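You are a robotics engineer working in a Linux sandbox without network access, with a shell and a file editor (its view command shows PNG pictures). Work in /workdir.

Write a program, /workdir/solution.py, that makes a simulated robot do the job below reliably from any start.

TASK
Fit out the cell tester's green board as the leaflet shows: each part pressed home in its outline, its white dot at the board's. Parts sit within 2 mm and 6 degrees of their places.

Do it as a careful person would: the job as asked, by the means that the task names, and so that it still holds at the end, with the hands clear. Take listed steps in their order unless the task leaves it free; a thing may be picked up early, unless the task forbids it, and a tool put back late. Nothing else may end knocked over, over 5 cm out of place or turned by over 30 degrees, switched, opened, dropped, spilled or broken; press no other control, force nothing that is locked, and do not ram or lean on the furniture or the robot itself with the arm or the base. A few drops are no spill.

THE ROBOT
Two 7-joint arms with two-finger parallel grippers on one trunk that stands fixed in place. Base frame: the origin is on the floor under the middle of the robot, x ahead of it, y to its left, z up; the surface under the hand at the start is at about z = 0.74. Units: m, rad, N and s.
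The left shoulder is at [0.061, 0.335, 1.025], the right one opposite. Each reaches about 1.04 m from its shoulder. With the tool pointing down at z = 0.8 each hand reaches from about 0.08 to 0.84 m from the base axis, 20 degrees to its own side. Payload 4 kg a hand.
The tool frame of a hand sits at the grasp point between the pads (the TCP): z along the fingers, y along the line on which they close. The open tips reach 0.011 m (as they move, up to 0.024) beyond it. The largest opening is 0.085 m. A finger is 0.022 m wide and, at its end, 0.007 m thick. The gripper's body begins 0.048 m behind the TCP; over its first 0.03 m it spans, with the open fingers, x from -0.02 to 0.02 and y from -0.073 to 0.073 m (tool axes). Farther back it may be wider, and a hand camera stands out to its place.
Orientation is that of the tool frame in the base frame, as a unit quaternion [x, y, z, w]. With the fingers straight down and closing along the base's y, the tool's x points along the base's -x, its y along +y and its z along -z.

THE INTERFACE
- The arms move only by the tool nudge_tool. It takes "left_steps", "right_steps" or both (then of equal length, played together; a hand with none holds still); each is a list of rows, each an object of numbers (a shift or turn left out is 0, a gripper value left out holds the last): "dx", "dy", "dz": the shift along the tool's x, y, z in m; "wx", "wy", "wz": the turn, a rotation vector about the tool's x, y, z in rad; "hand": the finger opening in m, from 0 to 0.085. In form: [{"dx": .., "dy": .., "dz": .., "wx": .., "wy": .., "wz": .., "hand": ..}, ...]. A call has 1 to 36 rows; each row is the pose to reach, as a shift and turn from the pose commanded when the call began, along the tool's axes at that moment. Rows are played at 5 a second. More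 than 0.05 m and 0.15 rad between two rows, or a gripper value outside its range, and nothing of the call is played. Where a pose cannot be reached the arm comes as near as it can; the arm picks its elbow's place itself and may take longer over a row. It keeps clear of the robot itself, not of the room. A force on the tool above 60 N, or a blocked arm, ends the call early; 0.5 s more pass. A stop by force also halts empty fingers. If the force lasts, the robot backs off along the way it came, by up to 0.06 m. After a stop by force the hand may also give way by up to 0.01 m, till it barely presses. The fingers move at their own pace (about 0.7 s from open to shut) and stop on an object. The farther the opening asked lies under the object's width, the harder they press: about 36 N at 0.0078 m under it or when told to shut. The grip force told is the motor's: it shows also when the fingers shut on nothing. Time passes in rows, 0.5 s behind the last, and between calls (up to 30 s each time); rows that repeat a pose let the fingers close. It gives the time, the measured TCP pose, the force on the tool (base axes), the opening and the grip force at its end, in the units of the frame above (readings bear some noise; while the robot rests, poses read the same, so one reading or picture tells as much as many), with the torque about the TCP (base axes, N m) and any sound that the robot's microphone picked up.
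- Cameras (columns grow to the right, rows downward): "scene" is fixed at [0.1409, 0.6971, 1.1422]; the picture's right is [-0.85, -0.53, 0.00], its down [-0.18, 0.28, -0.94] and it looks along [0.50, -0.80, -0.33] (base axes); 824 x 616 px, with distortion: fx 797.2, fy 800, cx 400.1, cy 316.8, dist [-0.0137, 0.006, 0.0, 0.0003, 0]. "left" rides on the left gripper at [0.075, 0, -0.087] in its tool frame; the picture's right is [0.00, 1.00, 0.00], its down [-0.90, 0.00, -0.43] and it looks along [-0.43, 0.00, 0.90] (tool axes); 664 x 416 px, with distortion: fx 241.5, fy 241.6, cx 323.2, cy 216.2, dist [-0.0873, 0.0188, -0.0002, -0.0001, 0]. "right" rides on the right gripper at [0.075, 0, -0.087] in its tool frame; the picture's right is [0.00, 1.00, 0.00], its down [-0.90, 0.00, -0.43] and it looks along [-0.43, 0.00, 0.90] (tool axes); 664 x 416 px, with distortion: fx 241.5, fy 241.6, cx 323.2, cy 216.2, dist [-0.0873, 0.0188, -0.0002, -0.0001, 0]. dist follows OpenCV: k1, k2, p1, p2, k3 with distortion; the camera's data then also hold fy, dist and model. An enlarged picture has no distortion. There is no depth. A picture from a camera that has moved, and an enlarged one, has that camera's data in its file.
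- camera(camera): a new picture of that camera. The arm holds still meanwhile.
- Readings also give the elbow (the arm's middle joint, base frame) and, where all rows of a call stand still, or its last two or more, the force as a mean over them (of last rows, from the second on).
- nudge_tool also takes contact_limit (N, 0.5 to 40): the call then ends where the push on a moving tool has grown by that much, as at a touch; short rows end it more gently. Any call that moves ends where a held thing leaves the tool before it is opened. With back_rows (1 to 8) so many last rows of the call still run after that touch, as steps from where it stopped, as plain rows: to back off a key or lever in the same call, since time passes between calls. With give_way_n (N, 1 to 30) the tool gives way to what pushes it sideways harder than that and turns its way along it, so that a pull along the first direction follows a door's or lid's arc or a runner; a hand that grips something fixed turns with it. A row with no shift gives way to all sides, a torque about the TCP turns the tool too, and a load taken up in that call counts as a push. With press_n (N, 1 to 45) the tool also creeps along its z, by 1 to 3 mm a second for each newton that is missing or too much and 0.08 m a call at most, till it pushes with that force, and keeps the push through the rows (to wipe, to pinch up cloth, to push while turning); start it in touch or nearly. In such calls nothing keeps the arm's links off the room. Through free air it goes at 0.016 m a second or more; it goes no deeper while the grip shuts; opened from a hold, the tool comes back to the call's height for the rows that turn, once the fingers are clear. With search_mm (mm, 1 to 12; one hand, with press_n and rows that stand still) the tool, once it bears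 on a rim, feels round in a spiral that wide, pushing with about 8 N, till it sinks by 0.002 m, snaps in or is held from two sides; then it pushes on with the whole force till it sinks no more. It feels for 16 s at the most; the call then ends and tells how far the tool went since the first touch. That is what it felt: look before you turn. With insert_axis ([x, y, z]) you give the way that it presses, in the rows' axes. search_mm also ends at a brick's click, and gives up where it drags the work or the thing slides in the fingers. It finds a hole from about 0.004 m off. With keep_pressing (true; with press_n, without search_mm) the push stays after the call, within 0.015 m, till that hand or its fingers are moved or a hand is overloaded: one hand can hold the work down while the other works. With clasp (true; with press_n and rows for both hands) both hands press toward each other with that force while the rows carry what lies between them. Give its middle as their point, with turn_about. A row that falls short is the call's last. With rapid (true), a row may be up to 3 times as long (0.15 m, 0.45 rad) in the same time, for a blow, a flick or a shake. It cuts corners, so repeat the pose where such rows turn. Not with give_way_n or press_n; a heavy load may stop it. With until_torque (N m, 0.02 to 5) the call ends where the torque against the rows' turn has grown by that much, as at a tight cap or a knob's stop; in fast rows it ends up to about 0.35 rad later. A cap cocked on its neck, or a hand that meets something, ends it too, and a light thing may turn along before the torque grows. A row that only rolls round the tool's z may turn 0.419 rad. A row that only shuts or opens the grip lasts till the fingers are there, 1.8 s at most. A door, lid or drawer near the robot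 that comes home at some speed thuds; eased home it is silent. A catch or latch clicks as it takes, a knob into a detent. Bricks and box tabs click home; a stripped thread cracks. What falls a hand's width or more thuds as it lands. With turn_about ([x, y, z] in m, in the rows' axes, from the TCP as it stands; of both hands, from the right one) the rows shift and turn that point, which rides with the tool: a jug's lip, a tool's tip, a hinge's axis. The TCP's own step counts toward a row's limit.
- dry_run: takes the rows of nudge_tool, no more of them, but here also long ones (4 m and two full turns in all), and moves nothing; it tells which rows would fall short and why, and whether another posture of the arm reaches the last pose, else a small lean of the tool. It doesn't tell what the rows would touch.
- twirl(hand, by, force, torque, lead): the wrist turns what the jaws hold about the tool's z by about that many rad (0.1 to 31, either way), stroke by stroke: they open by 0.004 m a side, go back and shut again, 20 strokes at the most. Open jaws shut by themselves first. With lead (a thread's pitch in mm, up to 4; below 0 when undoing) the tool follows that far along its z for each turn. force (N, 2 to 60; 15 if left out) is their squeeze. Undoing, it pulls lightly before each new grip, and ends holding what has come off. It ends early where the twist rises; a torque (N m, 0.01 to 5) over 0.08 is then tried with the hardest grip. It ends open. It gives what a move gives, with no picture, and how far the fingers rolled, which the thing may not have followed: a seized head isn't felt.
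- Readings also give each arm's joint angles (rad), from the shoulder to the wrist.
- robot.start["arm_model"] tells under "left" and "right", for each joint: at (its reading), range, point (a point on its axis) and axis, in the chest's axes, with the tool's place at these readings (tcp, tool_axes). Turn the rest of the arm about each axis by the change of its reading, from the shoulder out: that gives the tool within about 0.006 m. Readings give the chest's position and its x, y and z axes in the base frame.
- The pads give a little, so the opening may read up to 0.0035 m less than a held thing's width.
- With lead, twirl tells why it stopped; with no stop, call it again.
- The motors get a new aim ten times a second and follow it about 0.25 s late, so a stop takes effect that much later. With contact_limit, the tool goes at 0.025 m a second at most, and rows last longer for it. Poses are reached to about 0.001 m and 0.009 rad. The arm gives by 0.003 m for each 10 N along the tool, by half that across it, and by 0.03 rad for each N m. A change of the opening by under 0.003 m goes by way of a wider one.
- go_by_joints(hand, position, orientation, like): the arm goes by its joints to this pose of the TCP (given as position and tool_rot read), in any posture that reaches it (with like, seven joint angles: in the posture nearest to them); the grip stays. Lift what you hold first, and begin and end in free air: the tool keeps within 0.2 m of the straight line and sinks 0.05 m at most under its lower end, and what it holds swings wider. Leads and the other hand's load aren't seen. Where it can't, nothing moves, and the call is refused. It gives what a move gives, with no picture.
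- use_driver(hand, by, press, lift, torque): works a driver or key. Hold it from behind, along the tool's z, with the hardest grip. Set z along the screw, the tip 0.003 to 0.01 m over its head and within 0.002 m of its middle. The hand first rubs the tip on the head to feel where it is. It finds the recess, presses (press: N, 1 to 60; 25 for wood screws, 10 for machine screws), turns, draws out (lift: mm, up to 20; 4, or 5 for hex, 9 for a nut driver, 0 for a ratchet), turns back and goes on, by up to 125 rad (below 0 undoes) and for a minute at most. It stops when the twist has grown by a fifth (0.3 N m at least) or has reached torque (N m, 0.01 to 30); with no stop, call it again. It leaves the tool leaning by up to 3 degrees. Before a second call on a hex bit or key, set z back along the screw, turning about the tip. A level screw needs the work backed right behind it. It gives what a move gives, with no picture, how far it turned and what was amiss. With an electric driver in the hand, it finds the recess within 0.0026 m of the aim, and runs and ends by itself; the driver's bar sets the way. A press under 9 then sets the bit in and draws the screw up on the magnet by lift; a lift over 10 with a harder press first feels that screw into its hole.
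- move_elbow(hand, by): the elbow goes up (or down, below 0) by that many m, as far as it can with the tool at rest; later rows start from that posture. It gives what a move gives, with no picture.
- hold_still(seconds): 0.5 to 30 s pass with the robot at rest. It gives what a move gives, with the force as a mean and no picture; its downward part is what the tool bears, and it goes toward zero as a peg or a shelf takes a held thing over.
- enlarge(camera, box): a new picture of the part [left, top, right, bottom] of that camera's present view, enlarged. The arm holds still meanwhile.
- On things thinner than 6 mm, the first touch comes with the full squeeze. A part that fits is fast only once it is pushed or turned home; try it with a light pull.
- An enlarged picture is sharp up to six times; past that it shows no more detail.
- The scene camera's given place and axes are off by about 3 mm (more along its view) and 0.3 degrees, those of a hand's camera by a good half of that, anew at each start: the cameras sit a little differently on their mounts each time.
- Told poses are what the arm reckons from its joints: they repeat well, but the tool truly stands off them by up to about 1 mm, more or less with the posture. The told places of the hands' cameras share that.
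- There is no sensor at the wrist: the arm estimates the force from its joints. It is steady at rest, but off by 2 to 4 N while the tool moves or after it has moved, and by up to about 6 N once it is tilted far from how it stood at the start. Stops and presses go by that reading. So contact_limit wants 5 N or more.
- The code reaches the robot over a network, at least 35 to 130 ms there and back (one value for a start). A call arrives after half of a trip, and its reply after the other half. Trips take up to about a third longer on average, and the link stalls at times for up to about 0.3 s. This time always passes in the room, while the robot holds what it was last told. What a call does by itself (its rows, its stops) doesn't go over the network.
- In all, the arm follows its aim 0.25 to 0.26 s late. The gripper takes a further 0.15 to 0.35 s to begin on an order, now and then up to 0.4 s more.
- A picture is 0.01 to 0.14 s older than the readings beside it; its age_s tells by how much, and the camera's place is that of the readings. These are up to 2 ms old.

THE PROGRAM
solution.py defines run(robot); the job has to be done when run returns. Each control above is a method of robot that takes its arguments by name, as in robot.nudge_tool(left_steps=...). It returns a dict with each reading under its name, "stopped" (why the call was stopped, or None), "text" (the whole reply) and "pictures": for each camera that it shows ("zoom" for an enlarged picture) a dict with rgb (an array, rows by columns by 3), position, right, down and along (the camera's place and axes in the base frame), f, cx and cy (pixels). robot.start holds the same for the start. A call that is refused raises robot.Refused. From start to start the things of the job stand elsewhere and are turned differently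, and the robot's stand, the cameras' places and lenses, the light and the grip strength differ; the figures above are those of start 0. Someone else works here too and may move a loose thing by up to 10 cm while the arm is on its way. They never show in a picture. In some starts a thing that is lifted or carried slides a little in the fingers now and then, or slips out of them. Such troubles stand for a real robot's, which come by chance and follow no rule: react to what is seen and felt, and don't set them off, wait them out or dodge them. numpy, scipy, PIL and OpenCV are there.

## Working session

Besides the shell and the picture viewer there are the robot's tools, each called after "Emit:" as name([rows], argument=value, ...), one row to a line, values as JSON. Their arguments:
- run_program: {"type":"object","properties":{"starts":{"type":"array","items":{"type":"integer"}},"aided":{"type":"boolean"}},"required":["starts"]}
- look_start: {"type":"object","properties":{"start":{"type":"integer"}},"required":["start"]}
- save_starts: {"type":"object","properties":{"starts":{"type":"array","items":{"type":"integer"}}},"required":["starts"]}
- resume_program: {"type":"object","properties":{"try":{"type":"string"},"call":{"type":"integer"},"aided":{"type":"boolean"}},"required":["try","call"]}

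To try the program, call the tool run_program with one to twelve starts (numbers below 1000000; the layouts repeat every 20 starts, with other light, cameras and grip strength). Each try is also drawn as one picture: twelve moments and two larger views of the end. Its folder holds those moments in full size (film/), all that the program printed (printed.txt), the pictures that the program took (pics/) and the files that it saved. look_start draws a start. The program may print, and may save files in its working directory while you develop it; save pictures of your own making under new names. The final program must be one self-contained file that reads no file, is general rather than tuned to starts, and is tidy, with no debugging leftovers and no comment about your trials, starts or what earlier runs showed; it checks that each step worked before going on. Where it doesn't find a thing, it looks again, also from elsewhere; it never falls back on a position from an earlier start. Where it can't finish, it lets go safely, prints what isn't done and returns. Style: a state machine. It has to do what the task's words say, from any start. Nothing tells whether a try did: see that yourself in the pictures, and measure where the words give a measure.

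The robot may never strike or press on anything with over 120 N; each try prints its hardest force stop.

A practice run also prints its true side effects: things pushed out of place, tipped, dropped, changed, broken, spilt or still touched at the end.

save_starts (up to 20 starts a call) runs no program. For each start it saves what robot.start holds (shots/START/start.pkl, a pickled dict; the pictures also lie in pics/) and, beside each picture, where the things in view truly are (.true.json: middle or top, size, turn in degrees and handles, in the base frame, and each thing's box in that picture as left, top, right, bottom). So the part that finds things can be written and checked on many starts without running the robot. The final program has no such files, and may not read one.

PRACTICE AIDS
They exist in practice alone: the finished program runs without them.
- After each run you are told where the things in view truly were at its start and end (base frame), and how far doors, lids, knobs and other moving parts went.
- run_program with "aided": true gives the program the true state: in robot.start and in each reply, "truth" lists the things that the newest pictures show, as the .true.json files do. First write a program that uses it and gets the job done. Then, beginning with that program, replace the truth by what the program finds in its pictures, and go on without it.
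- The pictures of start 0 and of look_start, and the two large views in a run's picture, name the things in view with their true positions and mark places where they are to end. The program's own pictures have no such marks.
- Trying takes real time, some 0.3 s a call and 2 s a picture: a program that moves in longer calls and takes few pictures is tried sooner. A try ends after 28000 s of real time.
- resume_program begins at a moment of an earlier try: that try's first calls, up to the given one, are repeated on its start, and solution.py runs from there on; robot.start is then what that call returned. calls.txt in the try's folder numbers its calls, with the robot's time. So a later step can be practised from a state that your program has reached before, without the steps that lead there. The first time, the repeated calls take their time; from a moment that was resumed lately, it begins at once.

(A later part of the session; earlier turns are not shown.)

```bash
cd /workdir && cat src/45_search.py src/47_spot.py
```

```text
# ---------------------------------------------------------------- recognising parts

EDGE_WORTH = 1.6
EDGE_PAR = 0.4

Sighting = collections.namedtuple("Sighting", "pose evidence edges colour")


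def axes_along(z, x=(0.37, 0.48, 0.8)):
    """Axes with the given z, and with x as near to the given one as can be."""
    z = unit(z)
    y = unit(np.cross(z, x))
    return np.stack([np.cross(y, z), y, z], 1)


def judge(kind, pose, view, others=None):
    """How well a pose explains a picture: the sum of its evidence, and its share of edges and of colour."""
    rows, lengths, marks = agreement(kind.shape, pose, view, others)
    points, colours, areas = kind.shape.surface(apply(inverse(pose), view.eye))
    points = apply(pose, points)
    pixels = view.project(points)[0]
    seen = view.inside(pixels) & ~(view.cover if others is None else view.cover + others).hide(points, view.eye)
    if not len(rows) or not seen.any():
        return -math.inf, 0.0, 0.0
    likeness = np.zeros(len(points))
    for colour in set(colours[seen]):
        chosen = seen & (colours == colour)
        likeness[chosen] = sample(view.likeness(colour), pixels[chosen])
    weights = areas * seen * np.where(colours == "white", 2, colours != "brown")
    par = np.where(np.isin(colours, ["grey", "metal", "gold"]), 0.85, 0.5)
    evidence = weights @ (likeness - par) + EDGE_WORTH * lengths @ (marks - EDGE_PAR)
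    return evidence, lengths @ marks / lengths.sum(), weights @ likeness / max(weights.sum(), 1e-6)


class Gallery:
    """How a kind of part looks from all sides, as coarse templates of colours and edges."""

    REACH, PLAY, SLANTS, DISTANCE = 16, 6, 6, 0.2

    def __init__(self, kind, sides=200, rolls=48):
        self.kind = kind
        self.cell = kind.radius / (self.REACH - 2.5)
        self.colours = sorted({kind.colour, "black", "white"} & set(kind.shape.colours))
        width = 2 * self.REACH + 1
        heights = 1 - (np.arange(sides) + 0.5) * 2 / sides
        bearings = np.arange(sides) * math.pi * (3 - math.sqrt(5))
        eyes = np.stack([np.cos(bearings), np.sin(bearings), 0 * heights], 1) * np.sqrt(1 - heights ** 2)[:, None] + heights[:, None] * EZ
        if kind.symmetry == 0:
            eyes = [turn(EY * angle) @ EZ for angle in np.linspace(0.03, math.pi - 0.03, 19)]
        spins = np.exp(2j * math.pi * np.arange(rolls) / rolls)[:, None]
        blocks, rotations = [], []
        for eye in eyes:
            camera = frame(axes_along(-eye), kind.middle + self.DISTANCE * eye)
            _, edge, across, _ = kind.shape.outline(camera[:3, 3])
            skin, colours, areas = kind.shape.surface(camera[:3, 3])
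            kept = np.isin(colours, self.colours)
            local = apply(inverse(camera), np.vstack([edge, skin[kept]]))
            flat = (local[:, 0] + 1j * local[:, 1]) * self.DISTANCE / local[:, 2] / self.cell * spins
            slant = np.angle(across @ camera[:3, :2] @ (1, 1j) * spins) / math.pi * self.SLANTS
            layer = self.SLANTS + np.searchsorted(self.colours, colours[kept])
            layer = np.hstack([np.round(slant) % self.SLANTS, np.broadcast_to(layer, (rolls, len(layer)))])
            cells = (layer * width + np.round(flat.imag) + self.REACH) * width + np.round(flat.real) + self.REACH
            lengths = np.minimum(kind.shape.step, self.cell / MM / crowding(local[:len(edge), :2], self.cell))
            weights = np.concatenate([EDGE_WORTH * lengths, (areas * np.where(colours == "white", 2, 1))[kept]]).astype(np.float32)
            blocks.append(sparse.csr_matrix(
                (np.tile(weights, rolls), (np.repeat(np.arange(rolls), len(weights)), cells.ravel().astype(int))),
                shape=(rolls, (self.SLANTS + len(self.colours)) * width ** 2)))
            rotations.append(turn(np.angle(spins) * EZ) @ camera[:3, :3].T)
        self.templates, self.rotations = sparse.vstack(blocks, "csr"), np.concatenate(rotations)

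    def layers(self, view, patch):
        """The evidence for edges and colours on a grid that faces the camera."""
        fine = 3
        steps = (np.arange(fine * (2 * (self.REACH + self.PLAY) + 1)) - fine * (self.REACH + self.PLAY) - 1) * self.cell / fine
        points = apply(patch, np.stack([*np.meshgrid(steps, steps), np.zeros((len(steps),) * 2)], 2))
        pixels = view.project(points)[0]
        picture = cv2.GaussianBlur(sample(view.rgb, pixels).astype(np.float32), (0, 0), 0.8)
        du, dv = (cv2.Sobel(picture, -1, *order, scale=0.16) for order in ((1, 0), (0, 1)))
        level = cv2.GaussianBlur(picture.max(2), (0, 0), 3) + 25
        layers = []
        for angle in np.arange(self.SLANTS) * math.pi / self.SLANTS:
            c, s = math.cos(angle), math.sin(angle)
            strength = np.maximum(np.linalg.norm(c * du + s * dv, axis=2) - np.linalg.norm(c * dv - s * du, axis=2), 0) / level
            layers.append(cv2.GaussianBlur(cv2.dilate(strength ** 2 / (strength ** 2 + 0.05 ** 2), np.ones((2, 2))), (0, 0), 1.5) - 0.3)
        for colour in self.colours:
            layers.append(cv2.blur(sample(view.likeness(colour), pixels), (fine, fine)) - {"grey": 0.85, "white": 0.35}.get(colour, 0.5))
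        points, pixels = points[1::fine, 1::fine], pixels[1::fine, 1::fine]
        seen = view.inside(pixels) & ~view.cover.hide(points.reshape(-1, 3), view.eye).reshape(pixels.shape[:2])
        return np.stack(layers)[:, 1::fine, 1::fine] * seen

    def guesses(self, view, point, count):
        """The best distinct poses with their middles near a point: some that rest on a face, and some free ones."""
        patch = frame(axes_along(point - view.eye), point)
        play = 2 * self.PLAY + 1
        windows = np.lib.stride_tricks.sliding_window_view(self.layers(view, patch), (play, play), (1, 2))
        scores = self.templates @ windows.reshape(-1, play ** 2).astype(np.float32)
        rotations = patch[:3, :3] @ self.rotations
        resting = abs(rotations[:, 2]).max(1) > math.cos(0.22)
        found = []
        for level, limit in ((True, count), (False, 2 * count)):
            for row in np.argsort(-np.where(resting == level, scores.max(1), -np.inf))[:40 * count]:
                v, u = np.array(divmod(scores[row].argmax(), play)) - self.PLAY
                rotation = levelled(rotations[row]) if level else rotations[row]
                pose = frame(rotation, apply(patch, (u * self.cell, v * self.cell, 0)) - rotation @ self.kind.middle)
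                if len(found) < limit and all(self.kind.angle(pose, other) > 0.3 for other in found):
                    found.append(pose)
        return found


gallery = functools.lru_cache(None)(Gallery)


def levelled(rotation):
    """The nearest orientation that has one of its axes upright."""
    k = abs(rotation[2]).argmax()
    return turn(swing(rotation[:, k] * np.sign(rotation[2, k]), EZ)) @ rotation


def refine(kind, pose, view, reaches, tilt=0.15, others=None):
    """Fits a pose that is known only roughly, but for its distance from the camera."""
    middle = apply(pose, kind.middle)
    sight = axes_along(middle - view.eye)
    hold = stiffness((0.01, 0.01, 0.02 * tilt), (tilt, tilt, 0.2), sight)
    return fit(kind.shape, pose, [view], reaches, hold, others=others, about=middle)


def variants(kind, pose, view):
    """Poses that may be mistaken for this one: turned over, or tilted a little to the camera."""
    body = kind.shape.solid.poses[0, :3, 3]
    middle = apply(pose, body)
    *across, sight = axes_along(middle - view.eye, pose[:3, 0]).T
    facing = -sight * np.sign(-sight @ pose[:3, 2])
    spins = [*(math.pi * pose[:3, :3].T), *(sign * 0.14 * axis for axis in across for sign in (-1, 1)),
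             2 * swing(pose[:3, 2], facing), turn_vector(levelled(pose[:3, :3]) @ pose[:3, :3].T)]
    if kind.name == "relay":
        spins += [math.pi / 2 * pose[:3, 2], -math.pi / 2 * pose[:3, 2]]
    return [turned(pose, spin, middle) for spin in spins]


def recognise(kind, view, point, others=None):
    """Poses in which a loose part near a point may lie, the best first, each with its judgement."""
    def ranked(poses, *stages):
        found = []
        for pose in poses:
            for reaches, tilt in stages:
                pose = refine(kind, pose, view, reaches, tilt, others)
            evidence, edges, colour = judge(kind, pose, view, others)
            unusual = int(pose[2, 2] < -0.5) + int(abs(pose[2, :3]).max() < math.cos(0.1))
            found.append(Sighting(pose, evidence - 0.3 * kind.radius / MM * unusual, edges, colour))
        return sorted(found, key=lambda sighting: -sighting.evidence)

    rough = ((max(1.8, 0.1 * kind.radius / MM), 1.4), 0.02), ((1.2, 0.8), 0.15)
    near, fine = ((1.0, 0.8), 0.02), ((0.8, 0.5, 0.4), 0.15)
    found = ranked([sighting.pose for sighting in ranked(gallery(kind).guesses(view, point, 5), *rough)[:4]], fine)
    for _ in range(3):
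        best = found[0]
        if best.edges < 0.3:
            break
        poses = variants(kind, best.pose, view)
        found += ranked(poses, near, fine) + ranked(poses if best.edges < 0.7 else [], *rough, fine)
        found.sort(key=lambda sighting: -sighting.evidence)
        if found[0].evidence < best.evidence + 0.05 * abs(best.evidence):
            break
    return found


# ---------------------------------------------------------------- spotting things from above

WORKSPACE = (0.2, 1.15), (-0.8, 0.8)
MOSAIC_CELL = 2 * MM


def disc_mean(image, radius):
    span = np.arange(-math.ceil(radius), math.ceil(radius) + 1)
    disc = (np.hypot(*np.meshgrid(span, span)) <= radius).astype(np.float32)
    return cv2.filter2D(image, -1, disc / disc.sum())


class Chart:
    """A picture redrawn as seen from straight above, in mm on a level."""

    HALF = 330

    def __init__(self, view, z):
        self.view, self.z = view, z
        self.corner = view.eye[:2] - self.HALF * MM
        span = np.arange(2 * self.HALF)
        self.points = self.place(np.stack(np.meshgrid(span, span), 2))
        self.pixels = view.project(self.points)[0]
        hidden = view.cover.grown(3 * MM).hide(self.points[::6, ::6].reshape(-1, 3), view.eye)
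        hidden = cv2.resize(hidden.reshape(self.HALF // 3, -1).astype(np.uint8), self.points.shape[:2]) > 0
        self.seen = view.inside(self.pixels, 1) & ~hidden

    def place(self, cells):
        flat = self.corner + np.asarray(cells) * MM
        return np.concatenate([flat, np.full_like(flat[..., :1], self.z)], -1)

    def paint(self, colour):
        return sample(self.view.likeness(colour), self.pixels) * self.seen

    def picture(self):
        return cv2.GaussianBlur(sample(self.view.rgb, self.pixels) * np.float32(self.view.gain), (0, 0), 0.8)

    def darkness(self):
        """How much darker than its surroundings each colourless place is."""
        value = self.picture.max(2)
        around = cv2.morphologyEx(cv2.erode(value, np.ones((3, 3))), cv2.MORPH_CLOSE, np.ones((51, 51))) + 1
        chroma = (value - self.picture.min(2)) / (value + 25)
        return ramp(-value / around, -0.66, 0.14) * ramp(-chroma, -0.25, 0.08) * self.seen

    def rings(self, radius):
        """For each place, how much of a circle round it is an edge."""
        du, dv = (cv2.Sobel(np.log(self.picture + 15), -1, *order, scale=0.16) for order in ((1, 0), (0, 1)))
        total = np.zeros(self.seen.shape, np.float32)
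        for angle in np.arange(12) * math.pi / 12:
            c, s = math.cos(angle), math.sin(angle)
            strength = np.maximum(np.linalg.norm(c * du + s * dv, axis=2) - np.linalg.norm(c * dv - s * du, axis=2), 0)
            clarity = cv2.dilate(strength ** 2 / (strength ** 2 + 0.04 ** 2), np.ones((3, 3))) * self.seen
            for sign in (-1, 1):
                total += np.roll(clarity, (round(sign * radius * s), round(sign * radius * c)), (0, 1)) / 24
        return total

    def spots(self, kind, least=0.25):
        """Places where a part of this kind may lie, each with its promise."""
        found = self.darkness if kind.colour == "black" else self.paint(kind.colour)
        radius = kind.radius / MM
        core, near, far = (disc_mean(found, factor * radius) for factor in (0.7, 1.25, 1.7))
        promise = core - 1.3 * (1.7 ** 2 * far - 1.25 ** 2 * near) / (1.7 ** 2 - 1.25 ** 2)
        promise = cv2.GaussianBlur(promise, (0, 0), 0.2 * radius)
        if kind.name == "knob":
            colourless = disc_mean(found * (1 - self.darkness), 8)
            promise = np.maximum(promise * colourless, cv2.GaussianBlur(self.rings(10), (0, 0), 0.7) * colourless - 0.2)
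        whole = disc_mean(self.seen.astype(np.float32), radius) > 0.7
        peaks = (promise == cv2.dilate(promise, np.ones((2 * int(radius) + 1,) * 2))) & (promise > least) & whole
        return [(promise[v, u], self.place((u, v))) for v, u in zip(*np.nonzero(peaks))]


def mosaic(views, colour, z):
    """How much each place on a level of the workspace looks like a colour, and whether it was seen."""
    x, y = (np.arange(low, high, MOSAIC_CELL) for low, high in WORKSPACE)
    points = np.stack([*np.meshgrid(x, y), np.full((len(y), len(x)), z)], 2)
    total, count = np.zeros((2, len(y), len(x)), np.float32)
    for view in views:
        pixels = view.project(points)[0]
        seen = view.inside(pixels)
        total += sample(view.likeness(colour), pixels) * seen
        count += seen
    return total / np.maximum(count, 1), count > 0


def placements(image, z, patches, yaws, count=1, apart=0.15):
    """The poses on a level at which a pattern of weighted rectangles (x, y, width, depth in mm) fits a mosaic best."""
    signs = np.array([(-1, -1), (1, -1), (1, 1), (-1, 1)]) / 2
    outlines = [(rectangle[:2] + signs * rectangle[2:]) * MM / MOSAIC_CELL for rectangle, _ in patches]
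    half = math.ceil(np.linalg.norm(outlines, axis=2).max())
    best, best_yaw = np.full(image.shape, -np.inf), np.zeros(image.shape)
    for yaw in yaws:
        pattern = np.zeros((2 * half + 1,) * 2, np.float32)
        for outline, (_, weight) in zip(outlines, patches):
            cv2.fillConvexPoly(pattern, np.round(outline @ turn(yaw * EZ)[:2, :2].T + half).astype(np.int32), weight)
        score = cv2.filter2D(image, -1, pattern / pattern[pattern > 0].sum(), borderType=cv2.BORDER_CONSTANT)
        best_yaw[score > best] = yaw
        best = np.maximum(best, score)
    found = []
    for _ in range(count):
        v, u = np.unravel_index(best.argmax(), best.shape)
        place = WORKSPACE[0][0] + u * MOSAIC_CELL, WORKSPACE[1][0] + v * MOSAIC_CELL, z
        found.append((best[v, u], frame(turn(best_yaw[v, u] * EZ), place)))
        cv2.circle(best, (int(u), int(v)), round(apart / MOSAIC_CELL), -1e9, -1)
    return found


def edge_share(shape, pose, views, others=None):
    """The share of a model's visible edges that the pictures show."""
    _, lengths, marks = (np.concatenate(column) for column in zip(*(agreement(shape, pose, view, others) for view in views)))
    return lengths @ marks / max(lengths.sum(), 10)


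def rough_board(views, z):
    green, _ = mosaic(views, "board", z)
    score, pose = placements(green, z, [((0, 0, 250, 180), -1), ((0, 0, 220, 150), 1)], np.arange(-180, 0, 5) * DEG)[0]
    return pose if score > 0.3 else None


def find_trays(views, level):
    """The trays that the pictures show, each as its model and pose."""
    pink, _ = mosaic(views, "pink", level + TRAY_HEIGHT + 5 * MM)
    holders = [((x, y, 26, 12), 1) for x, y in TRAY_SPOTS]
    trays = []
    for score, pose in placements(pink, level + TRAY_HEIGHT, holders, np.arange(0, 360, 4) * DEG, 2):
        hold = stiffness((0.01, 0.01, 0.0005), (0.002, 0.002, 0.1))
        near = sorted(views, key=lambda view: np.linalg.norm(view.project(pose[:3, 3])[0] - np.array(view.rgb.shape[1::-1]) / 2))[:3]
        starts = [shifted(pose, step) for step in 3 * MM * np.array([EX, -EX, EY, -EY])]
        fits = [(tray, fit(tray, start, near, (6, 4, 2.5, 1.5, 1), hold)) for tray in TRAYS for start in starts]
        share, k = max((edge_share(tray, fitted, near), k) for k, (tray, fitted) in enumerate(fits))
        if share > 0.25:
            trays.append(fits[k])
    return trays


def find_leaflet(views, board, level):
    """The room that the leaflet's stand takes up: a slanted slab on the paper's lower edge behind the board."""
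    grey, seen = mosaic(views, "grey", level + 3 * MM)
    behind = np.arange(*WORKSPACE[0], MOSAIC_CELL) > board[0, 3] + 0.09
    margin = [((-8, 0, 12, 420), -1), ((6, 0, 12, 420), 1)]
    score, foot = placements(((grey - 0.5) * seen * behind).astype(np.float32), level, margin, np.arange(-40, 41, 2) * DEG)[0]
    if score < 0.25:
        foot = frame(None, (board[0, 3] + 0.15, board[1, 3], level))
    return Boxes.between(((-3, -225, -30), (120, 225, 305))).at(foot @ frame(turn(EY * 23 * DEG)))
```

```bash
cd /workdir && cat src/50_arm.py src/60_world.py
```

```text
# ---------------------------------------------------------------- the arms

DOWN = np.diag([-1.0, 1.0, -1.0])
WIDE = 0.085
PAD_HALF_WIDTH = 11 * MM


def tip_reach(opening):
    """How far the finger tips stand beyond the TCP at this opening."""
    return math.sqrt(0.0575 ** 2 - (opening / 2 - 0.0057) ** 2) - 0.033


@functools.lru_cache(maxsize=512)
def hand_boxes(opening, spare=0.0):
    """The boxes that fill a hand as it opens by so much more, in its tool frame; the first four are the fingers."""
    inner, outer, tip = opening / 2 / MM, (opening + spare) / 2 / MM, tip_reach(opening) / MM
    parts = [((-11, inner, tip - 37.5), (11, outer + 6.9, tip)),
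             ((-7, inner + 6.9, tip - 45), (7, outer + 13.8, tip - 6.5)),
             ((-14, inner, tip - 62), (14, outer + 24, tip - 38)),
             ((-20, inner - 2, -60), (20, min(outer + 45, 75), tip - 47))]
    sides = [np.array(part) * (1, side, 1) for part in parts for side in (-1, 1)]
    return Boxes.between(*sides, ((-20, -75, -100), (20, 75, -48)), ((-40, -45, -140), (40, 45, -62)),
                         ((-62, -22, -125), (-30, 22, -70)), ((-48, -48, -200), (90, 48, -135)),
                         ((-48, -48, -360), (48, 48, -200)), ((55, -24, -120), (102, 24, -78)))


def pad_shape(opening):
    """The edges of the two pads that a hand's own camera sees."""
    w, tip = opening / 2 / MM, tip_reach(opening) / MM
    shape = Shape()
    for side in (-1, 1):
        inward = -side * EY
        for x, y, a, b in ((11, w, EX, inward), (11, w + 1.55, EX, EX), (11, w + 6.6, EX, -inward), (-11, w, -EX, inward)):
            shape.add_edge(shape.along((x, side * y, tip - 36), (x, side * y, tip - 6)), EZ, a, b)
        shape.add_edge(shape.along((6, side * (w + 0.5), tip - 5), (6, side * (w + 6.2), tip - 5)), EY, EX, EZ, 5)
        shape.add_edge(shape.along((11, side * (w + 2), tip - 37.5), (11, side * (w + 6.2), tip - 37.5)), EY, EX, -EZ)
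        shape.add_edge(shape.along((-6, side * w, tip), (5, side * w, tip)), EX, EZ, inward)
    return shape


def tool_axes(yaw, lean=(0, 0, 0)):
    return turn(lean) @ turn(yaw * EZ) @ DOWN


def lean_and_yaw(axes):
    lean = swing(-EZ, axes[:, 2])
    upright = turn(-lean) @ axes @ DOWN
    return lean, math.atan2(upright[1, 0], upright[0, 0])


def wrapped(angle):
    return (angle + math.pi) % (2 * math.pi) - math.pi


def straight(start, end, step=0.048, angle=0.14):
    """Poses along the straight way between two poses, without the first."""
    shift, spin = end[:3, 3] - start[:3, 3], turn_vector(end[:3, :3] @ start[:3, :3].T)
    count = max(1, math.ceil(max(np.linalg.norm(shift) / step, np.linalg.norm(spin) / angle)))
    return [frame(turn(spin * k / count) @ start[:3, :3], start[:3, 3] + shift * k / count) for k in range(1, count + 1)]


def back(pose, distance):
    """A pose drawn back along the tool's axis."""
    return pose @ frame(None, -distance * EZ)


class Trouble(Exception):
    """A step did not work out."""


class Arm:
    """One arm with its hand and camera. Poses are those of the TCP as the arm tells them."""

    def __init__(self, link, name):
        self.link, self.name = link, name
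        self.side = 1 if name == "left" else -1
        self.aim = self.pose
        self.lens = link.robot.start["pictures"][name]
        self.camera = inverse(self.pose) @ View(self.lens).pose
        self.mount = np.eye(4)
        self.gain = 1.0
        model = link.robot.start["arm_model"][name]
        joints = np.array(model["point"])
        chest = frame(np.transpose(link.readings["chest axes"]), link.readings["chest position"])
        self.shoulder = apply(chest, [*joints[0, :2], joints[1, 2]])
        self.upper, self.lower = (np.linalg.norm(joints[k + 2] - joints[k]) for k in (1, 3))
        self.wrist = np.linalg.norm(model["tcp"] - joints[5])

    def reading(self, key):
        return self.link.readings[f"{self.name}_{key}"]

    @property
    def pose(self):
        return frame(Rotation.from_quat(self.reading("tool_rot")).as_matrix(), self.reading("position"))

    @property
    def width(self):
        return self.reading("gripper_width")

    @property
    def force(self):
        return np.array(self.reading("wrist_force"))

    @property
    def shape(self):
        return hand_boxes(round(max(self.width, 0.0), 4))

    def posture(self, poses):
        """With the elbow up: the arm's stretch, the wrist's bend and roll, and the last joint's angle."""
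        def dot(a, b):
            return (a * b).sum(-1, keepdims=True)

        x, y, z, place = np.moveaxis(np.asarray(poses)[..., :3, :], -1, 0)
        line = place - self.wrist * z - self.shoulder
        stretch = np.sqrt(dot(line, line))
        line = line / stretch
        up = unit(EZ - line[..., 2:] * line)
        cosine = np.clip((self.lower ** 2 + stretch ** 2 - self.upper ** 2) / (2 * self.lower * stretch), -1, 1)
        sine = np.sqrt(1 - cosine ** 2)
        forearm, below = cosine * line - sine * up, -sine * line - cosine * up
        angles = (np.arccos(np.clip(dot(forearm, z), -1, 1)), np.arctan2(dot(np.cross(below, z), forearm), dot(below, z)),
                  self.side * np.arctan2(-dot(forearm, y), dot(forearm, x)))
        return [value[..., 0] for value in (stretch, *angles)]

    def strain(self, poses):
        """How awkward poses are: 0 for an easy one, infinite for one out of reach."""
        stretch, bend, roll, last = self.posture(poses)
        spare = self.upper + self.lower - stretch
        excesses = (0.04 - spare) / 0.03, (bend - 1.75) / 0.2, (0.55 - bend) / 0.25, abs(roll) - 1.4, (abs(last) - 2.5) / 0.4
        possible = (spare > 0.008) & (stretch > 0.27) & (bend > 0.2) & (bend < 1.97) & (abs(roll) < 2.3)
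        return np.where(possible, (np.maximum(excesses, 0) ** 2).sum(0), np.inf)

    def within_reach(self, pose, spare=0.02):
        """A pose, pulled level toward the shoulder as far as the arm's length demands."""
        line = back(pose, self.wrist)[:3, 3] - self.shoulder
        radius = math.sqrt(max((self.upper + self.lower - spare) ** 2 - line[2] ** 2, 0.01))
        return shifted(pose, -max(math.hypot(*line[:2]) - radius, 0) * unit(line * (1, 1, 0)))

    def rows(self, poses, opening=None):
        rows = []
        for step in inverse(self.aim) @ np.array(poses):
            row = dict(zip(("dx", "dy", "dz", "wx", "wy", "wz"), map(float, (*step[:3, 3], *turn_vector(step[:3, :3])))))
            rows.append(row if opening is None else dict(row, hand=float(np.clip(opening, 0, WIDE))))
        return rows

    def would_reach(self, poses):
        """Asks the robot whether the arm can follow these poses."""
        stride = math.ceil(len(poses) / 34)
        try:
            reply = self.link.robot.dry_run(**{f"{self.name}_steps": self.rows(poses[::-1][::stride][::-1])})
        except self.link.robot.Refused:
            return False
        return "would fall short" not in reply["text"]

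    def play(self, poses, opening=None, **options):
        """Follows poses that lie one row apart. Tells whether the last one was reached unhindered."""
        for first in range(0, len(poses), 36):
            batch = poses[first:first + 36]
            reply = self.link.call("nudge_tool", **{f"{self.name}_steps": self.rows(batch, opening)}, **options)
            off, askew = gap(self.pose, batch[-1])
            hindered = reply["stopped"] or off > 0.005 or askew > 0.04
            self.aim = self.pose if hindered or "out of reach" in reply["text"] or "press_n" in options else batch[-1]
            if hindered:
                return False
        return True

    def go(self, pose, opening=None, step=0.048, **options):
        return self.play(straight(self.aim, pose, step), opening, **options)

    def settle(self, pose, tolerance=0.25 * MM, tries=3):
        """Goes to a pose nearby, and takes up what the joints lag behind."""
        for _ in range(tries):
            off, askew = gap(self.pose, pose)
            if off < tolerance and askew < 0.008:
                break
            self.go(self.aim @ inverse(self.pose) @ pose, step=0.01)

    def grip(self, opening):
        self.play([self.aim] * 2, opening)

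    def pixel(self, points):
        """Where points appear in this hand's plain picture."""
        local = apply(inverse(self.pose @ self.camera @ self.mount), points)
        flat = local[..., :2] / np.maximum(local[..., 2:], 1e-3)
        r2 = np.minimum((flat ** 2).sum(-1, keepdims=True), 4)
        k1, k2 = self.lens.get("dist", (0, 0))[:2]
        return flat * (1 + k1 * r2 + k2 * r2 ** 2) * self.lens["f"] + (self.lens["cx"], self.lens["cy"])

    def look(self, point, radius):
        """An enlarged picture that shows about this much round a point."""
        size = np.array(self.lens["rgb"].shape[1::-1])
        distance = np.linalg.norm(point - apply(self.pose, self.camera[:3, 3]))
        half = np.clip(self.lens["f"] * radius / distance / size[1], 1 / 12, 1 / 2) * size
        centre = np.clip(self.pixel(point), half, size - half)
        box = [int(round(value)) for value in (*(centre - half), *(centre + half))]
        picture = self.link.call("enlarge", camera=self.name, box=box)["pictures"]["zoom"]
        other = self.link.other(self)
        cover = self.shape[:6].at(self.pose) + other.shape.at(other.pose)
        return View(picture, self.mount, cover.grown(0.2 * MM), self.gain)

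    def calibrate(self):
        """Finds out how the camera really sits, from where it sees the hand's own pads."""
        view = self.look(apply(self.pose, (0.011, 0, 0.003)), 0.03)
        view.cover = Boxes()
        pads, hold = pad_shape(self.width), stiffness(0.003, 0.004, self.pose[:3, :3])
        starts = [self.pose @ frame(None, np.array(step) * MM) for step in itertools.product((-2, 2), (-2.5, 0, 2.5), (-3, 0, 3))]
        fits = [fit(pads, start, [view], (2, 1.4, 1, 0.6, 0.4), hold, self.pose) for start in starts]
        seen = max(fits, key=lambda pose: edge_share(pads, pose, [view]))
        if edge_share(pads, seen, [view]) < 0.7:
            return False
        self.mount = self.mount @ inverse(view.pose) @ self.pose @ inverse(seen) @ view.pose
        return True


class Link:
    """The robot, with its newest readings."""

    def __init__(self, robot):
        self.robot = robot
        self.readings = dict(robot.start)
        self.arms = [Arm(self, "left"), Arm(self, "right")]

    def call(self, control, **arguments):
        reply = getattr(self.robot, control)(**arguments)
        self.readings.update(reply)
        return reply

    def other(self, arm):
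        return self.arms[arm is self.arms[0]]


def plain_view(picture):
    """A camera's plain picture, freed of its distortion."""
    f, cx, cy = picture["f"], picture["cx"], picture["cy"]
    lens, ideal = (np.array([[f, 0, cx], [0, fy, cy], [0, 0, 1.0]]) for fy in (picture.get("fy", f), f))
    return View(dict(picture, rgb=cv2.undistort(picture["rgb"], lens, np.array(picture.get("dist", [0.0] * 5)), None, ideal)))


# ---------------------------------------------------------------- the bench as the robot knows it

class Part:
    """A part that has been found. It is sure once its turn about its own axis has been seen."""

    def __init__(self, kind, pose, sure=False):
        self.kind, self.pose, self.sure = kind, pose, sure
        self.seated = False

    @property
    def middle(self):
        return apply(self.pose, self.kind.middle)


class Slot:
    """A place on the board."""

    def __init__(self, name, x, y):
        self.kind = KINDS[name]
        self.local = frame(None, np.array([x, y, SOCKET_HEIGHT]) * MM)
        self.lead_in = (SHAFT_TOP - SOCKET_HEIGHT if name == "knob" else 6) * MM
        self.part = None
        self.troubles = 0
        self.done = False


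class World:
    def __init__(self, board):
        self.board = board
        self.trays = []
        self.leaflet = Boxes()
        self.parts = []
        self.slots = [Slot(*entry) for entry in LEAFLET]

    @property
    def level(self):
        return self.board[2, 3] - BOARD_HEIGHT

    def furniture(self):
        boxes = Boxes(frame(None, (0.9, 0, self.level - 0.05)), (0.65, 1.2, 0.05)) + self.leaflet + BOARD.solid.at(self.board)
        return sum((tray.solid.at(pose) for tray, pose in self.trays), boxes)

    def part_boxes(self, without=None):
        return sum((part.kind.bulk.at(part.pose) for part in self.parts if part is not without), Boxes())

    def obstacles(self, without=None):
        return self.furniture() + self.part_boxes(without)

    def loose(self, kind):
        return [part for part in self.parts if part.kind is kind and not part.seated]

    def missing(self, kind):
        return sum(slot.kind is kind and not slot.part for slot in self.slots) - len(self.loose(kind))

    def seats(self, slot):
        """The poses in which a part sits right in a slot."""
        count = slot.kind.symmetry or 12
        return [self.board @ slot.local @ frame(turn(EZ * 2 * math.pi * k / count)) for k in range(count)]

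    def holders(self, kind):
        """The poses of a part that stands in one of the trays' holders for its kind."""
        return [pose @ frame(None, np.array([x, y, SOCKET_HEIGHT + 1]) * MM) for tray, pose in self.trays
                for name, (x, y) in zip(TRAY_KINDS[TRAYS.index(tray)], TRAY_SPOTS) if name == kind.name]

    def rested(self, kind, pose, eye):
        """A sighted pose, moved along the line of sight till the part rests on the table or a tray.

        A part that is seen well above them, as on a holder or the board, stays as it is.
        """
        ray = apply(pose, kind.middle) - eye
        corners = apply(pose, kind.corners)
        steps = np.linspace(-0.06, 0.06, 241)
        tried = corners + steps[:, None, None] * ray
        heights = tried[..., 2] - self.level
        for _, tray in self.trays:
            heights -= TRAY_HEIGHT * (abs(apply(inverse(tray), tried)[..., :2]) < np.array([110, 95]) * MM).all(-1)
        heights = heights.min(1)
        best = np.argmin(abs(heights) + 0.1 * abs(steps * ray[2]))
        raised = (BOARD.solid.at(self.board) + sum((tray.solid[1:].at(at) for tray, at in self.trays), Boxes()))
        if abs(heights[best]) > MM or kind.boxes.room(shifted(pose, steps[best] * ray), raised)[0] < -2 * MM:
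            return pose
        return shifted(pose, steps[best] * ray)
```

```bash
cd /workdir && cat src/70_plan.py dev/t7.py dev/t8.py dev/data.py dev/lib.py dev/e5.py
```

```text
# ---------------------------------------------------------------- planning grasps

STANDOFF = 0.05
LEAST_ROOM = 0.9 * MM
TIGHT, ROOMY = 0.005, 0.011
MOST_LEAN = 62 * DEG


class Grasps:
    """Ways to pinch a part: the tool's poses in the part's frame, the widths, and what each costs
    for merely holding the part and for pressing it home."""

    def __init__(self, poses, widths, holding, pressing):
        self.poses = np.reshape(poses, (-1, 4, 4))
        self.widths, self.holding, self.pressing = (np.atleast_1d(column) for column in (widths, holding, pressing))

    def __len__(self):
        return len(self.widths)

    def __getitem__(self, chosen):
        return Grasps(self.poses[chosen], self.widths[chosen], self.holding[chosen], self.pressing[chosen])

    def twisted(self, angle):
        return Grasps(frame(turn(angle * EZ)) @ self.poses, self.widths, self.holding, self.pressing)

    def room(self, pose, obstacles, spare=TIGHT, boxes=slice(None)):
        """How far the hand stays from obstacles, for each grasp of a part that has this pose."""
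        room = np.zeros(len(self))
        for width in set(self.widths):
            chosen = self.widths == width
            room[chosen] = hand_boxes(width, spare)[boxes].room(pose @ self.poses[chosen], obstacles)
        return room


def grip_costs(face, axes, place, tip):
    """The costs of holding and of pressing with pads that touch some of a face's points."""
    x, _, z = ((face - place) @ axes).T
    depth = np.minimum(PAD_HALF_WIDTH - abs(x), tip - z) / MM
    touched = face[(depth > 0) & (z > tip - 0.036)] / MM
    if depth.max() < 2.2 or not len(touched):
        return math.inf, math.inf
    span = np.linalg.norm(np.ptp(touched, axis=0))
    holding = (max(5 - depth.max(), 0) / 2.2) ** 2 + (max(11 - span, 0) / 6) ** 2
    aside = np.linalg.norm(touched.mean(0)[:2])
    slant = math.acos(np.clip(-axes[2, 2], -1, 1))
    return holding, 1.5 * holding + (aside / 4) ** 2 + (slant / 0.55) ** 2 + 0.1 * abs(place[:2] @ axes[:2, 0]) / 0.01


def grip_faces(kind):
    """For each way of pinching a kind: the closing direction, the width, and the points that the pads may touch."""
    for axis, width, half, foot, top in kind.grips:
        angles = np.arange(12) * math.pi / 6 if axis is None else (axis * math.pi / 2, axis * math.pi / 2 + math.pi)
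        for angle in angles:
            closing = turn(angle * EZ) @ EX
            u, v = np.meshgrid(np.linspace(-half, half, math.ceil(half) + 2), np.linspace(foot, top, math.ceil(top - foot) + 1))
            yield closing, width * MM, (u.reshape(-1, 1) * np.cross(EZ, closing) + v.reshape(-1, 1) * EZ) * MM


@functools.lru_cache(None)
def all_grasps(kind):
    found = []
    for closing, width, face in grip_faces(kind):
        tip = tip_reach(width)
        for angle in np.arange(-180, 180, 15) * DEG:
            along = turn(angle * closing) @ -EZ
            axes = np.stack([np.cross(closing, along), closing, along], 1)
            x, _, z = (face @ axes).T
            sideways = np.ptp(x) / 2 + PAD_HALF_WIDTH
            depths = np.arange(z.min() + 3 * MM, min(z.max() + 4.5 * MM, z.min() + 0.02), 1.5 * MM)
            for shift, depth in itertools.product((0, *(sideways - np.array([4, 6, 9]) * MM), *(np.array([4, 6, 9]) * MM - sideways)), depths):
                place = axes @ ((x.min() + x.max()) / 2 + shift, 0, depth - tip)
                costs = grip_costs(face, axes, place, tip)
                if costs[0] < 3 and ((kind.corners - place) @ along).min() > tip - 0.04:
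                    found.append((frame(axes, place), width, *costs))
    return Grasps(*map(np.array, zip(*found)))


def grasps_of(part):
    """The grasps of a part; those of a lying round one close level."""
    up = part.pose[2, :3]
    round_body = part.kind.grips[0][0] is None
    return all_grasps(part.kind).twisted(math.atan2(up[1], up[0]) if round_body and abs(up[2]) < 0.99 else 0.0)


def present_grasp(kind, tool):
    """The grasp that a hand really has, from its pose in the part's frame."""
    closing = tool[:3, 1]
    _, width, face = max(grip_faces(kind), key=lambda way: way[0] @ closing)
    costs = grip_costs(face, tool[:3, :3], tool[:3, 3], tip_reach(width))
    return Grasps(tool, width, *np.minimum(costs, (3.0, 12.0)))


def room_cost(room, wanted=2.5 * MM, least=LEAST_ROOM):
    return np.where(room < least, np.inf, (np.maximum(wanted - room, 0) / (1.3 * MM)) ** 2)


def reach_costs(arm, grasps, pose, obstacles, own, limit=8.0, least=LEAST_ROOM):
    """What it costs an arm to take each grasp on a part that has this pose, on top of its own costs."""
    tools = pose @ grasps.poses
    lean = np.arccos(np.clip(-tools[:, 2, 2], -1, 1))
    cost = own + arm.strain(tools) + 0.3 * arm.strain(back(tools, STANDOFF)) + np.where(lean > MOST_LEAN, np.inf, (lean / 0.8) ** 2)
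    obstacles = obstacles.near(pose[:3, 3], 0.3)
    for boxes, wanted in ((slice(0, 4), 2.5 * MM), (slice(4, None), 6 * MM)):
        open_ = cost < limit
        room = grasps[open_].room(pose, obstacles, boxes=boxes)
        cost[open_] += room_cost(room - wanted + 2.5 * MM, least=least)
    return np.where(cost < limit, cost, np.inf)


Plan = collections.namedtuple("Plan", "cost arm grasp way")
Seating = collections.namedtuple("Seating", "seat")
Handover = collections.namedtuple("Handover", "pose grasp")
Resting = collections.namedtuple("Resting", "pose")


class Planner:
    """Finds how a part gets into its slot: directly, from hand to hand, or by way of the table."""

    HANDOVER_COST, RESTING_COST = 2.0, 5.0

    def __init__(self, world, link, part, slot):
        self.world, self.link, self.part, self.slot = world, link, part, slot
        self.obstacles = world.obstacles(part)
        self.grasps = grasps_of(part)

    def seating(self, arm, grasps, least=LEAST_ROOM, limit=8.0):
        """For each grasp, the cost of pressing the part home with it, and the best pose to seat it in."""
        seats = np.array(self.world.seats(self.slot))
        costs = np.array([reach_costs(arm, grasps, seat, self.obstacles, grasps.pressing, limit, least) for seat in seats])
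        return costs.min(0), seats[costs.argmin(0)]

    @functools.lru_cache(2)
    def takings(self, arm):
        """The grasps with which an arm could seat the part, with their costs."""
        grasps = self.grasps[self.grasps.pressing < 5]
        costs, _ = self.seating(arm, grasps)
        best = np.argsort(costs)[:min(500, np.isfinite(costs).sum())]
        return grasps[best], costs[best]

    def meeting(self, giver, given, taken):
        """The cheapest pose in front of the board for a part to pass between two grasps, and its cost."""
        taker = self.link.other(giver)
        left, right = (given, taken) if giver.side > 0 else (taken, given)
        apart, together = right.poses[0, :3, 2] - left.poses[0, :3, 2], right.poses[0, :3, 2] + left.poses[0, :3, 2]
        local = axes_along(apart, together + 0.01 * left.poses[0, :3, 0])
        x = self.world.board[0, 3]
        poses = []
        for pitch, bearing, roll in itertools.product((0, 25, 50, 75), (-25, 0, 25), (-20, 0, 20)):
            rotation = Rotation.from_euler("xyz", (roll, -pitch, bearing), degrees=True).as_matrix() @ axes_along(EY, -EZ) @ local.T
            for place in itertools.product((x - 0.15, x - 0.19), (-0.08, 0, 0.08), (0.07, 0.11)):
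                poses.append(frame(rotation, np.add(place, self.world.level * EZ) - rotation @ self.part.kind.middle))
        poses = np.array(poses)
        cost = 8 * (poses[:, :3] @ np.append(self.part.kind.middle, 1))[:, 2] - 8 * self.world.level
        for arm, grasp in ((giver, given), (taker, taken)):
            tools = poses @ grasp.poses[0]
            cost = cost + arm.strain(tools) + 0.3 * arm.strain(back(tools, STANDOFF)) + (np.arccos(-tools[:, 2, 2]) / 1.3) ** 2
        for k in np.argsort(cost)[:12]:
            if np.isfinite(cost[k]) and min(grasp.room(poses[k], self.obstacles)[0] for grasp in (given, taken)) >= 0.01:
                return cost[k], poses[k]
        return math.inf, None

    def passings(self, given, taken, costs):
        """What it costs to take the part with each of some grasps from a hand that holds it."""
        hand = hand_boxes(given.widths[0], TIGHT).at(given.poses[0])
        costs = np.where(taken.poses[:, :3, 2] @ given.poses[0, :3, 2] < 0.55, costs, np.inf)
        for boxes, wanted in ((slice(0, 2), 3 * MM), (slice(2, None), 5 * MM)):
            open_ = np.isfinite(costs)
            costs[open_] += room_cost(taken[open_].room(np.eye(4), hand, ROOMY, boxes) - wanted + 2.5 * MM)
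        return costs

    def hidden(self, given, taken, taker):
        """The share of the part that the giving hand hides from the taking hand's camera."""
        eye = apply(back(taken.poses[0], 0.025), taker.camera[:3, 3])
        points = self.part.kind.shape.surface(eye)[0][::3]
        return hand_boxes(given.widths[0]).at(given.poses[0]).hide(points, eye).mean()

    def handover(self, giver, grasps, costs, bound=math.inf):
        """The cheapest plan in which one of these grasps passes the part to the other hand."""
        taker = self.link.other(giver)
        taken, seating = self.takings(taker)
        pairs = []
        for k in np.argsort(costs)[:120]:
            if len(taken) and costs[k] + seating[0] + self.HANDOVER_COST < bound:
                passing = self.passings(grasps[[k]], taken, seating) + costs[k] + self.HANDOVER_COST
                pairs += [(passing[j], k, j) for j in np.argsort(passing)[:8] if np.isfinite(passing[j])]
        best = Plan(bound, None, None, None)
        for cost, k, j in sorted(pairs)[:80]:
            if cost < best.cost:
                cost += (self.hidden(grasps[[k]], taken[[j]], taker) / 0.55) ** 3
                extra, pose = self.meeting(giver, grasps[[k]], taken[[j]])
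                if cost + extra < best.cost:
                    best = Plan(cost + extra, giver, grasps[[k]], Handover(pose, taken[[j]]))
        return best

    def resting_poses(self):
        """Poses for the part on a free spot of the table in front of the board, each with its cost."""
        kind, board = self.part.kind, self.world.board[:3, 3]
        spots = np.array([(board[0] - x, board[1] + y, self.world.level + 0.02) for x in (0.14, 0.17) for y in np.arange(-0.2, 0.21, 0.02)])
        things = self.obstacles[1:]
        spot = spots[np.argmin(abs(spots[:, 1]) + 20 * np.maximum(0.05 - things.distances(spots).min(1), 0))]
        for up, cost in kind.rests:
            for yaw in np.arange(0, 360, 30) * DEG:
                rotation = turn(yaw * EZ) @ turn(swing(np.array(up, float), EZ))
                pose = frame(rotation, spot - rotation @ kind.middle)
                yield cost, shifted(pose, (self.world.level - kind.boxes.lowest(pose)) * EZ)

    def resting(self, arm, grasps, costs, least=LEAST_ROOM):
        """The cheapest plan in which one of these grasps sets the part down where both hands reach it."""
        chosen = np.argsort(costs)[:80]
        grasps, best = grasps[chosen], Plan(math.inf, None, None, None)
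        for cost, pose in self.resting_poses():
            total = reach_costs(arm, grasps, pose, self.obstacles, np.zeros(len(grasps)), least=least) + costs[chosen] + cost + self.RESTING_COST
            if total.min() < best.cost:
                best = Plan(total.min(), arm, grasps[[total.argmin()]], Resting(pose))
        return best

    def onward(self, options, least=LEAST_ROOM, limit=8.0, may_pass=True, may_rest=True):
        """The cheapest plan, from each arm's grasps with the costs of getting them."""
        best = Plan(math.inf, None, None, None)
        for arm, grasps, costs in options:
            seating, seats = self.seating(arm, grasps, least, limit)
            k = np.argmin(seating + costs)
            if seating[k] + costs[k] < best.cost:
                best = Plan(seating[k] + costs[k], arm, grasps[[k]], Seating(seats[k]))
        for arm, grasps, costs in options if may_rest else []:
            if best.cost > self.RESTING_COST + (costs + grasps.holding).min():
                best = min(best, self.resting(arm, grasps, costs + grasps.holding, least), key=lambda plan: plan.cost)
        for arm, grasps, costs in options if may_pass else []:
            best = min(best, self.handover(arm, grasps, costs + grasps.holding, best.cost), key=lambda plan: plan.cost)
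        return best

    def from_table(self, may_rest=True):
        """The cheapest plan that begins by picking the part up."""
        options = []
        for arm in self.link.arms:
            costs = reach_costs(arm, self.grasps, self.part.pose, self.obstacles, np.zeros(len(self.grasps)))
            tools = self.part.pose @ self.grasps.poses
            turning = np.arccos(np.clip(((tools[:, :3, :3] * arm.aim[:3, :3]).sum((1, 2)) - 1) / 2, -1, 1))
            nearby = (turning < 0.3) & (np.linalg.norm(arm.aim[:3, 3] - self.part.middle) < 0.12)
            costs += 0.05 * turning - 0.7 * nearby
            if np.isfinite(costs).any():
                options.append((arm, self.grasps[np.isfinite(costs)], costs[np.isfinite(costs)]))
        return self.onward(options, may_rest=may_rest)

    def from_hand(self, arm, grasp, may_pass=True):
        """The cheapest plan for a part that an arm holds."""
        return self.onward([(arm, grasp, np.zeros(1))], least=-0.3 * MM, limit=25.0, may_pass=may_pass)


from data import *
from t5 import truth
import time
class R:
    def __init__(s,st): s.start=st
def world_of(s):
    log=load(s); T=truth(s,log)+[t for e in log for t in e['truth'] or []]; B=[t for t in T if 'green main' in t['name']][0]['centre']
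    W=World(frame(turn(-EZ*90*DEG),(B[0],B[1],0.7616)))
    V=[e['view'] for e in log if e['what']=='tile']
    W.trays=find_trays(V,0.74); W.leaflet=find_leaflet(V,W.board,0.74)
    seen=[]
    for t in truth(s,log):
        if t['name'] not in NAME: continue
        k=KINDS[NAME[t['name']]]; c=np.array(t['centre'])
        if any(np.linalg.norm(c-x)<0.01 for x in seen): continue
        seen.append(c)
        es=[e for e in log if e['what']=='part' and np.linalg.norm(c-e['part']['centre'])<0.01]
        if t['tilt']<3 or k.name=='card' or not es:
            if t['tilt']>5: print('no view',s,k.name)
            Rm=turn(EZ*t['yaw']*DEG)
        else:
            v=es[0]['view']; Rm=recognise(k,v,v.on_level(v.project(c)[0],0.75))[0].pose[:3,:3]
        P=frame(Rm,c-Rm@k.middle); P=shifted(P,(t['foot_top_z'][0]-k.boxes.lowest(P))*EZ if t['tilt']<3 else 0*EZ)
        if k.boxes.lowest(P)<0.74: P=shifted(P,(0.74-k.boxes.lowest(P))*EZ)
        W.parts.append((k.name,P))
    return W.board,[(TRAYS.index(a),b) for a,b in W.trays],W.leaflet.poses,W.leaflet.halves,W.parts
if __name__=='__main__':
    pickle.dump({s:world_of(s) for s in range(int(sys.argv[1]),int(sys.argv[2]))},open(f'v/w{sys.argv[1]}.pkl','wb'))
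from data import *
import time
class R:
    def __init__(s,st): s.start=st
D={**pickle.load(open('v/w0.pkl','rb')),**pickle.load(open('v/w10.pkl','rb'))}
def build(s):
    b,tr,lp,lh,parts=D[s]; W=World(b); W.trays=[(TRAYS[i],p) for i,p in tr]; W.leaflet=Boxes(lp,lh); W.parts=[Part(KINDS[n],P,True) for n,P in parts]
    return W,Link(R(start(s)))
def desc(g,k):
    T=g.poses[0]; ax='x' if abs(T[0,1])>0.9 else 'y' if abs(T[1,1])>0.9 else 'r'
    tip=apply(T,(0,0,tip_reach(g.widths[0])))/MM
    return f'{ax}{np.degrees(np.arccos(-T[2,2])):.0f}@{tip.round().astype(int).tolist()}'.replace(' ','')
if __name__=='__main__':
  for s in map(int,sys.argv[1].split(',')):
    W,L=build(s); out=[]; t0=time.time()
    for slot in W.slots:
        c=W.loose(slot.kind)
        if not c: out.append(slot.kind.name+' none'); continue
        part=max(c,key=lambda p:p.pose[1,3])
        o=slot.kind.name[:4]
        for k in range(3):
            p=Planner(W,L,part,slot).from_table(may_rest=k==0)
            if not p.arm: o+=' FAIL'; break
            o+=f' {p.arm.name[0]}{type(p.way).__name__[0]}{p.cost:.1f}'+(' '+desc(p.grasp,part.kind) if '-v' in sys.argv else '')
            if isinstance(p.way,Handover) and '-v' in sys.argv: o+='>'+desc(p.way.grasp,part.kind)
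            if not isinstance(p.way,Resting): break
            part.pose=p.way.pose
        part.pose=W.seats(slot)[0]; part.seated=True; slot.part=part; out.append(o)
    print(s,f'{time.time()-t0:.0f}s',' | '.join(out))
from lib import *
def load(s):
    d=f'/workdir/runs/{"008" if s<8 else "009"}_start{s}/log.pkl'
    log=pickle.load(open(d,'rb'))
    for e in log:
        e['pic']['rgb']=cv2.imdecode(e['pic']['rgb'],1)
        h=e['hand']
        cover=hand_boxes(round(e['widths'][h],4)).at(e['poses'][h])[:-3]
        o='left' if h=='right' else 'right'
        cover=cover+hand_boxes(round(e['widths'][o],4)).at(e['poses'][o])
        e['view']=View(e['pic'],None,cover.grown(0.2*MM))
    for h in ('left','right'):
        g=colour_gain([e['view'] for e in log if e['hand']==h and e['what']=='tile'])
        for e in log:
            if e['hand']==h: e['view'].gain=g
    return log
def start(s): return pickle.load(open(f'/workdir/shots/{s}/start.pkl','rb'))
NAME={'processor module':'processor','relay':'relay','charger card':'card','terminal plug':'plug','fuse':'fuse','buzzer':'buzzer','display module':'display','radio module':'radio','knurled knob':'knob'}
import glob,sys,pickle,os
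_d=os.path.dirname(os.path.dirname(os.path.abspath(__file__)))
for _f in sorted(glob.glob(_d+'/src/*.py')): exec(compile(open(_f).read(),_f,'exec'))
from u import mont,gam
np.set_printoptions(precision=2,suppress=True,linewidth=160)
def draw(view,items,sc=1,crop=None,g=0.7):
    im=cv2.resize(gam(view.rgb,g),None,fx=sc,fy=sc,interpolation=cv2.INTER_CUBIC)
    allp=[]
    for shape,pose in items:
        rows,pts,d,off,cl=match_edges(shape,pose,view,0.5*MM)
        if not len(rows): continue
        px=view.project(pts)[0]; allp.append(px)
        for p,o,c in zip(px,off,cl):
            ok=c>0.3 and abs(o)<0.25*MM
            cv2.circle(im,tuple(int(round(((x+.5)*sc-.5)*16)) for x in p),14,(0,255,255) if ok else (255,0,255),-1,cv2.LINE_AA,4)
    if crop and allp:
        a=np.vstack(allp); c=((a.min(0)+a.max(0))/2*sc).astype(int)
        im=cv2.getRectSubPix(im,crop,tuple(map(float,c)))
    return im
def dimfit(build,par,groups,fixed=(),reaches=(1.5,1,.6,.4,.4,.3),view_hold=None,sig=1.0):
    """groups: list of [pose, views]; fits the named dimensions together with the poses"""
    names=[k for k in par if k not in fixed]; par=dict(par)
    for reach in reaches:
        sh=build(par); ds=[]
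        for k in names:
            s2=build({**par,k:par[k]+1e-4})
            ds.append(s2 if s2.edges.shape==sh.edges.shape else sh)
        H=np.eye(len(names))/sig**2; g=np.zeros(len(names)); st=[]
        for G in groups:
            G[0]=fit(sh,G[0],G[1],(reach,reach),hold=FREE if len(G)<3 else G[2],prior=None if len(G)<4 else G[3])
            Js=[];Ps=[];es=[];ws=[]
            for v in G[1]:
                rows,pts,d,off,cl=match_edges(sh,G[0],v,reach*MM)
                if not len(rows): continue
                dl=d@G[0][:3,:3]
                r0,p0,ac,rim=sh.outline(apply(inverse(G[0]),v.eye)); ix=np.searchsorted(r0,rows)
                o=np.where(rim[ix,None],ac[ix],unit(sh.edges[rows,6:9]+sh.edges[rows,9:12]))
                Js.append(np.stack([(((s2.edges[rows,:3]-sh.edges[rows,:3])+o*(s2.edges[rows,12:13]-sh.edges[rows,12:13]))*dl).sum(1)/1e-4 for s2 in ds],1))
                Ps.append(np.hstack([d,np.cross(pts-G[0][:3,3],d)])); es.append(off); ws.append(cl/(1+(off/(.3*reach*MM))**2)/EDGE_SPREAD**2)
            if not Js: continue
            J,P,e,w=map(np.concatenate,(Js,Ps,es,ws))
            A=P.T@(w[:,None]*P)+(FREE if len(G)<3 else G[2]); Bm=P.T@(w[:,None]*J)
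            H+=J.T@(w[:,None]*J)-Bm.T@np.linalg.solve(A,Bm); g+=J.T@(w*e)
            st.append(np.sqrt((w*e*e).sum()/w.sum()))
        x=np.linalg.solve(H,g)
        for k,dx in zip(names,x): par[k]+=dx
    sd=np.sqrt(np.diag(np.linalg.inv(H)))
    print(' '.join(f'{k}={par[k]:.2f}'+('?' if s>0.1 else '') for k,s in zip(names,sd)),' rms',round(np.mean(st)*1e3,3))
    return par
def run(robot):
    link=Link(robot); log=[]
    import pickle
    truth={ (t['name'],tuple(t['centre'])):t for t in robot.start['truth']}
    cards=sorted([t['centre'] for t in truth.values() if t['name']=='charger card'],key=lambda c:c[1])
    B=np.array([round((cards[0][0]+0.04)*20)/20,round(((cards[0][1]+cards[3][1])/2-0.059)*20)/20+0.03,0.7616])
    for t in truth.values():
        if 'green' in t['name']: B[:2]=t['centre'][:2]
    raw=link.call
    def call(c,**k):
        r=raw(c,**k)
        if c=='enlarge': log.append(dict(pic=r['pictures']['zoom'],hand=k['camera'],poses={a.name:a.pose for a in link.arms},widths={a.name:a.width for a in link.arms},truth=r.get('truth')))
        else:
            ex=[l for l in r['text'].split('\n') if not l.startswith(('left_','right_','chest','t:','left joints','right joints'))]
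        return r
    link.call=call
    for a in link.arms: a.go(frame(tool_axes(a.side*0.5),(0.4,a.side*0.4,0.98)))
    for a in link.arms:
        done=set()
        for k,(dx,dy,yaw) in enumerate(((-0.16,0.27,30),(0.06,0.27,30),(-0.14,0.0,20))):
            p=B+(dx,a.side*dy,0); p[2]=0.95
            T=frame(tool_axes(a.side*yaw*DEG),p)
            while a.strain(T)>1: T=shifted(T,-0.01*unit((T[:3,3]-a.shoulder)*(1,1,0)))
            a.go(T,0.06)
            if k==0:
                a.enlarge(a.pixel(apply(a.pose,(11*MM,0,0.003))),100); log[-1]['what']='fingers'
            for u in (166,498):
                a.enlarge((u,125),190); log[-1]['what']='tile'
            for key,t in truth.items():
                if 'board' in t['name'] or 'lead' in t['name'] or key in done: continue
                u,v=a.pixel(np.array(t['centre']))
                if 90<u<574 and 30<v<245 and a.side*(t['centre'][1]-B[1])>-0.02:
                    a.look(np.array(t['centre']),0.04); log[-1].update(what='part',part=t); done.add(key)
        for yaw in (110,200) if B[0]<0.68 else (100,):
            a.go(frame(tool_axes(a.side*(yaw-45)*DEG),B+(-0.04,0,0.12)))
            a.go(frame(tool_axes(a.side*yaw*DEG),B+(-0.04,0,0.12)),WIDE)
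            a.look(B,0.10); log[-1]['what']='board'
        if a.side==1: a.go(frame(tool_axes(a.side*2.2),(0.4,a.side*0.4,0.98)))
    for e in log: e['pic']=dict(e['pic'],rgb=cv2.imencode('.png',e['pic']['rgb'])[1])
    pickle.dump(log,open('log.pkl','wb'))
```

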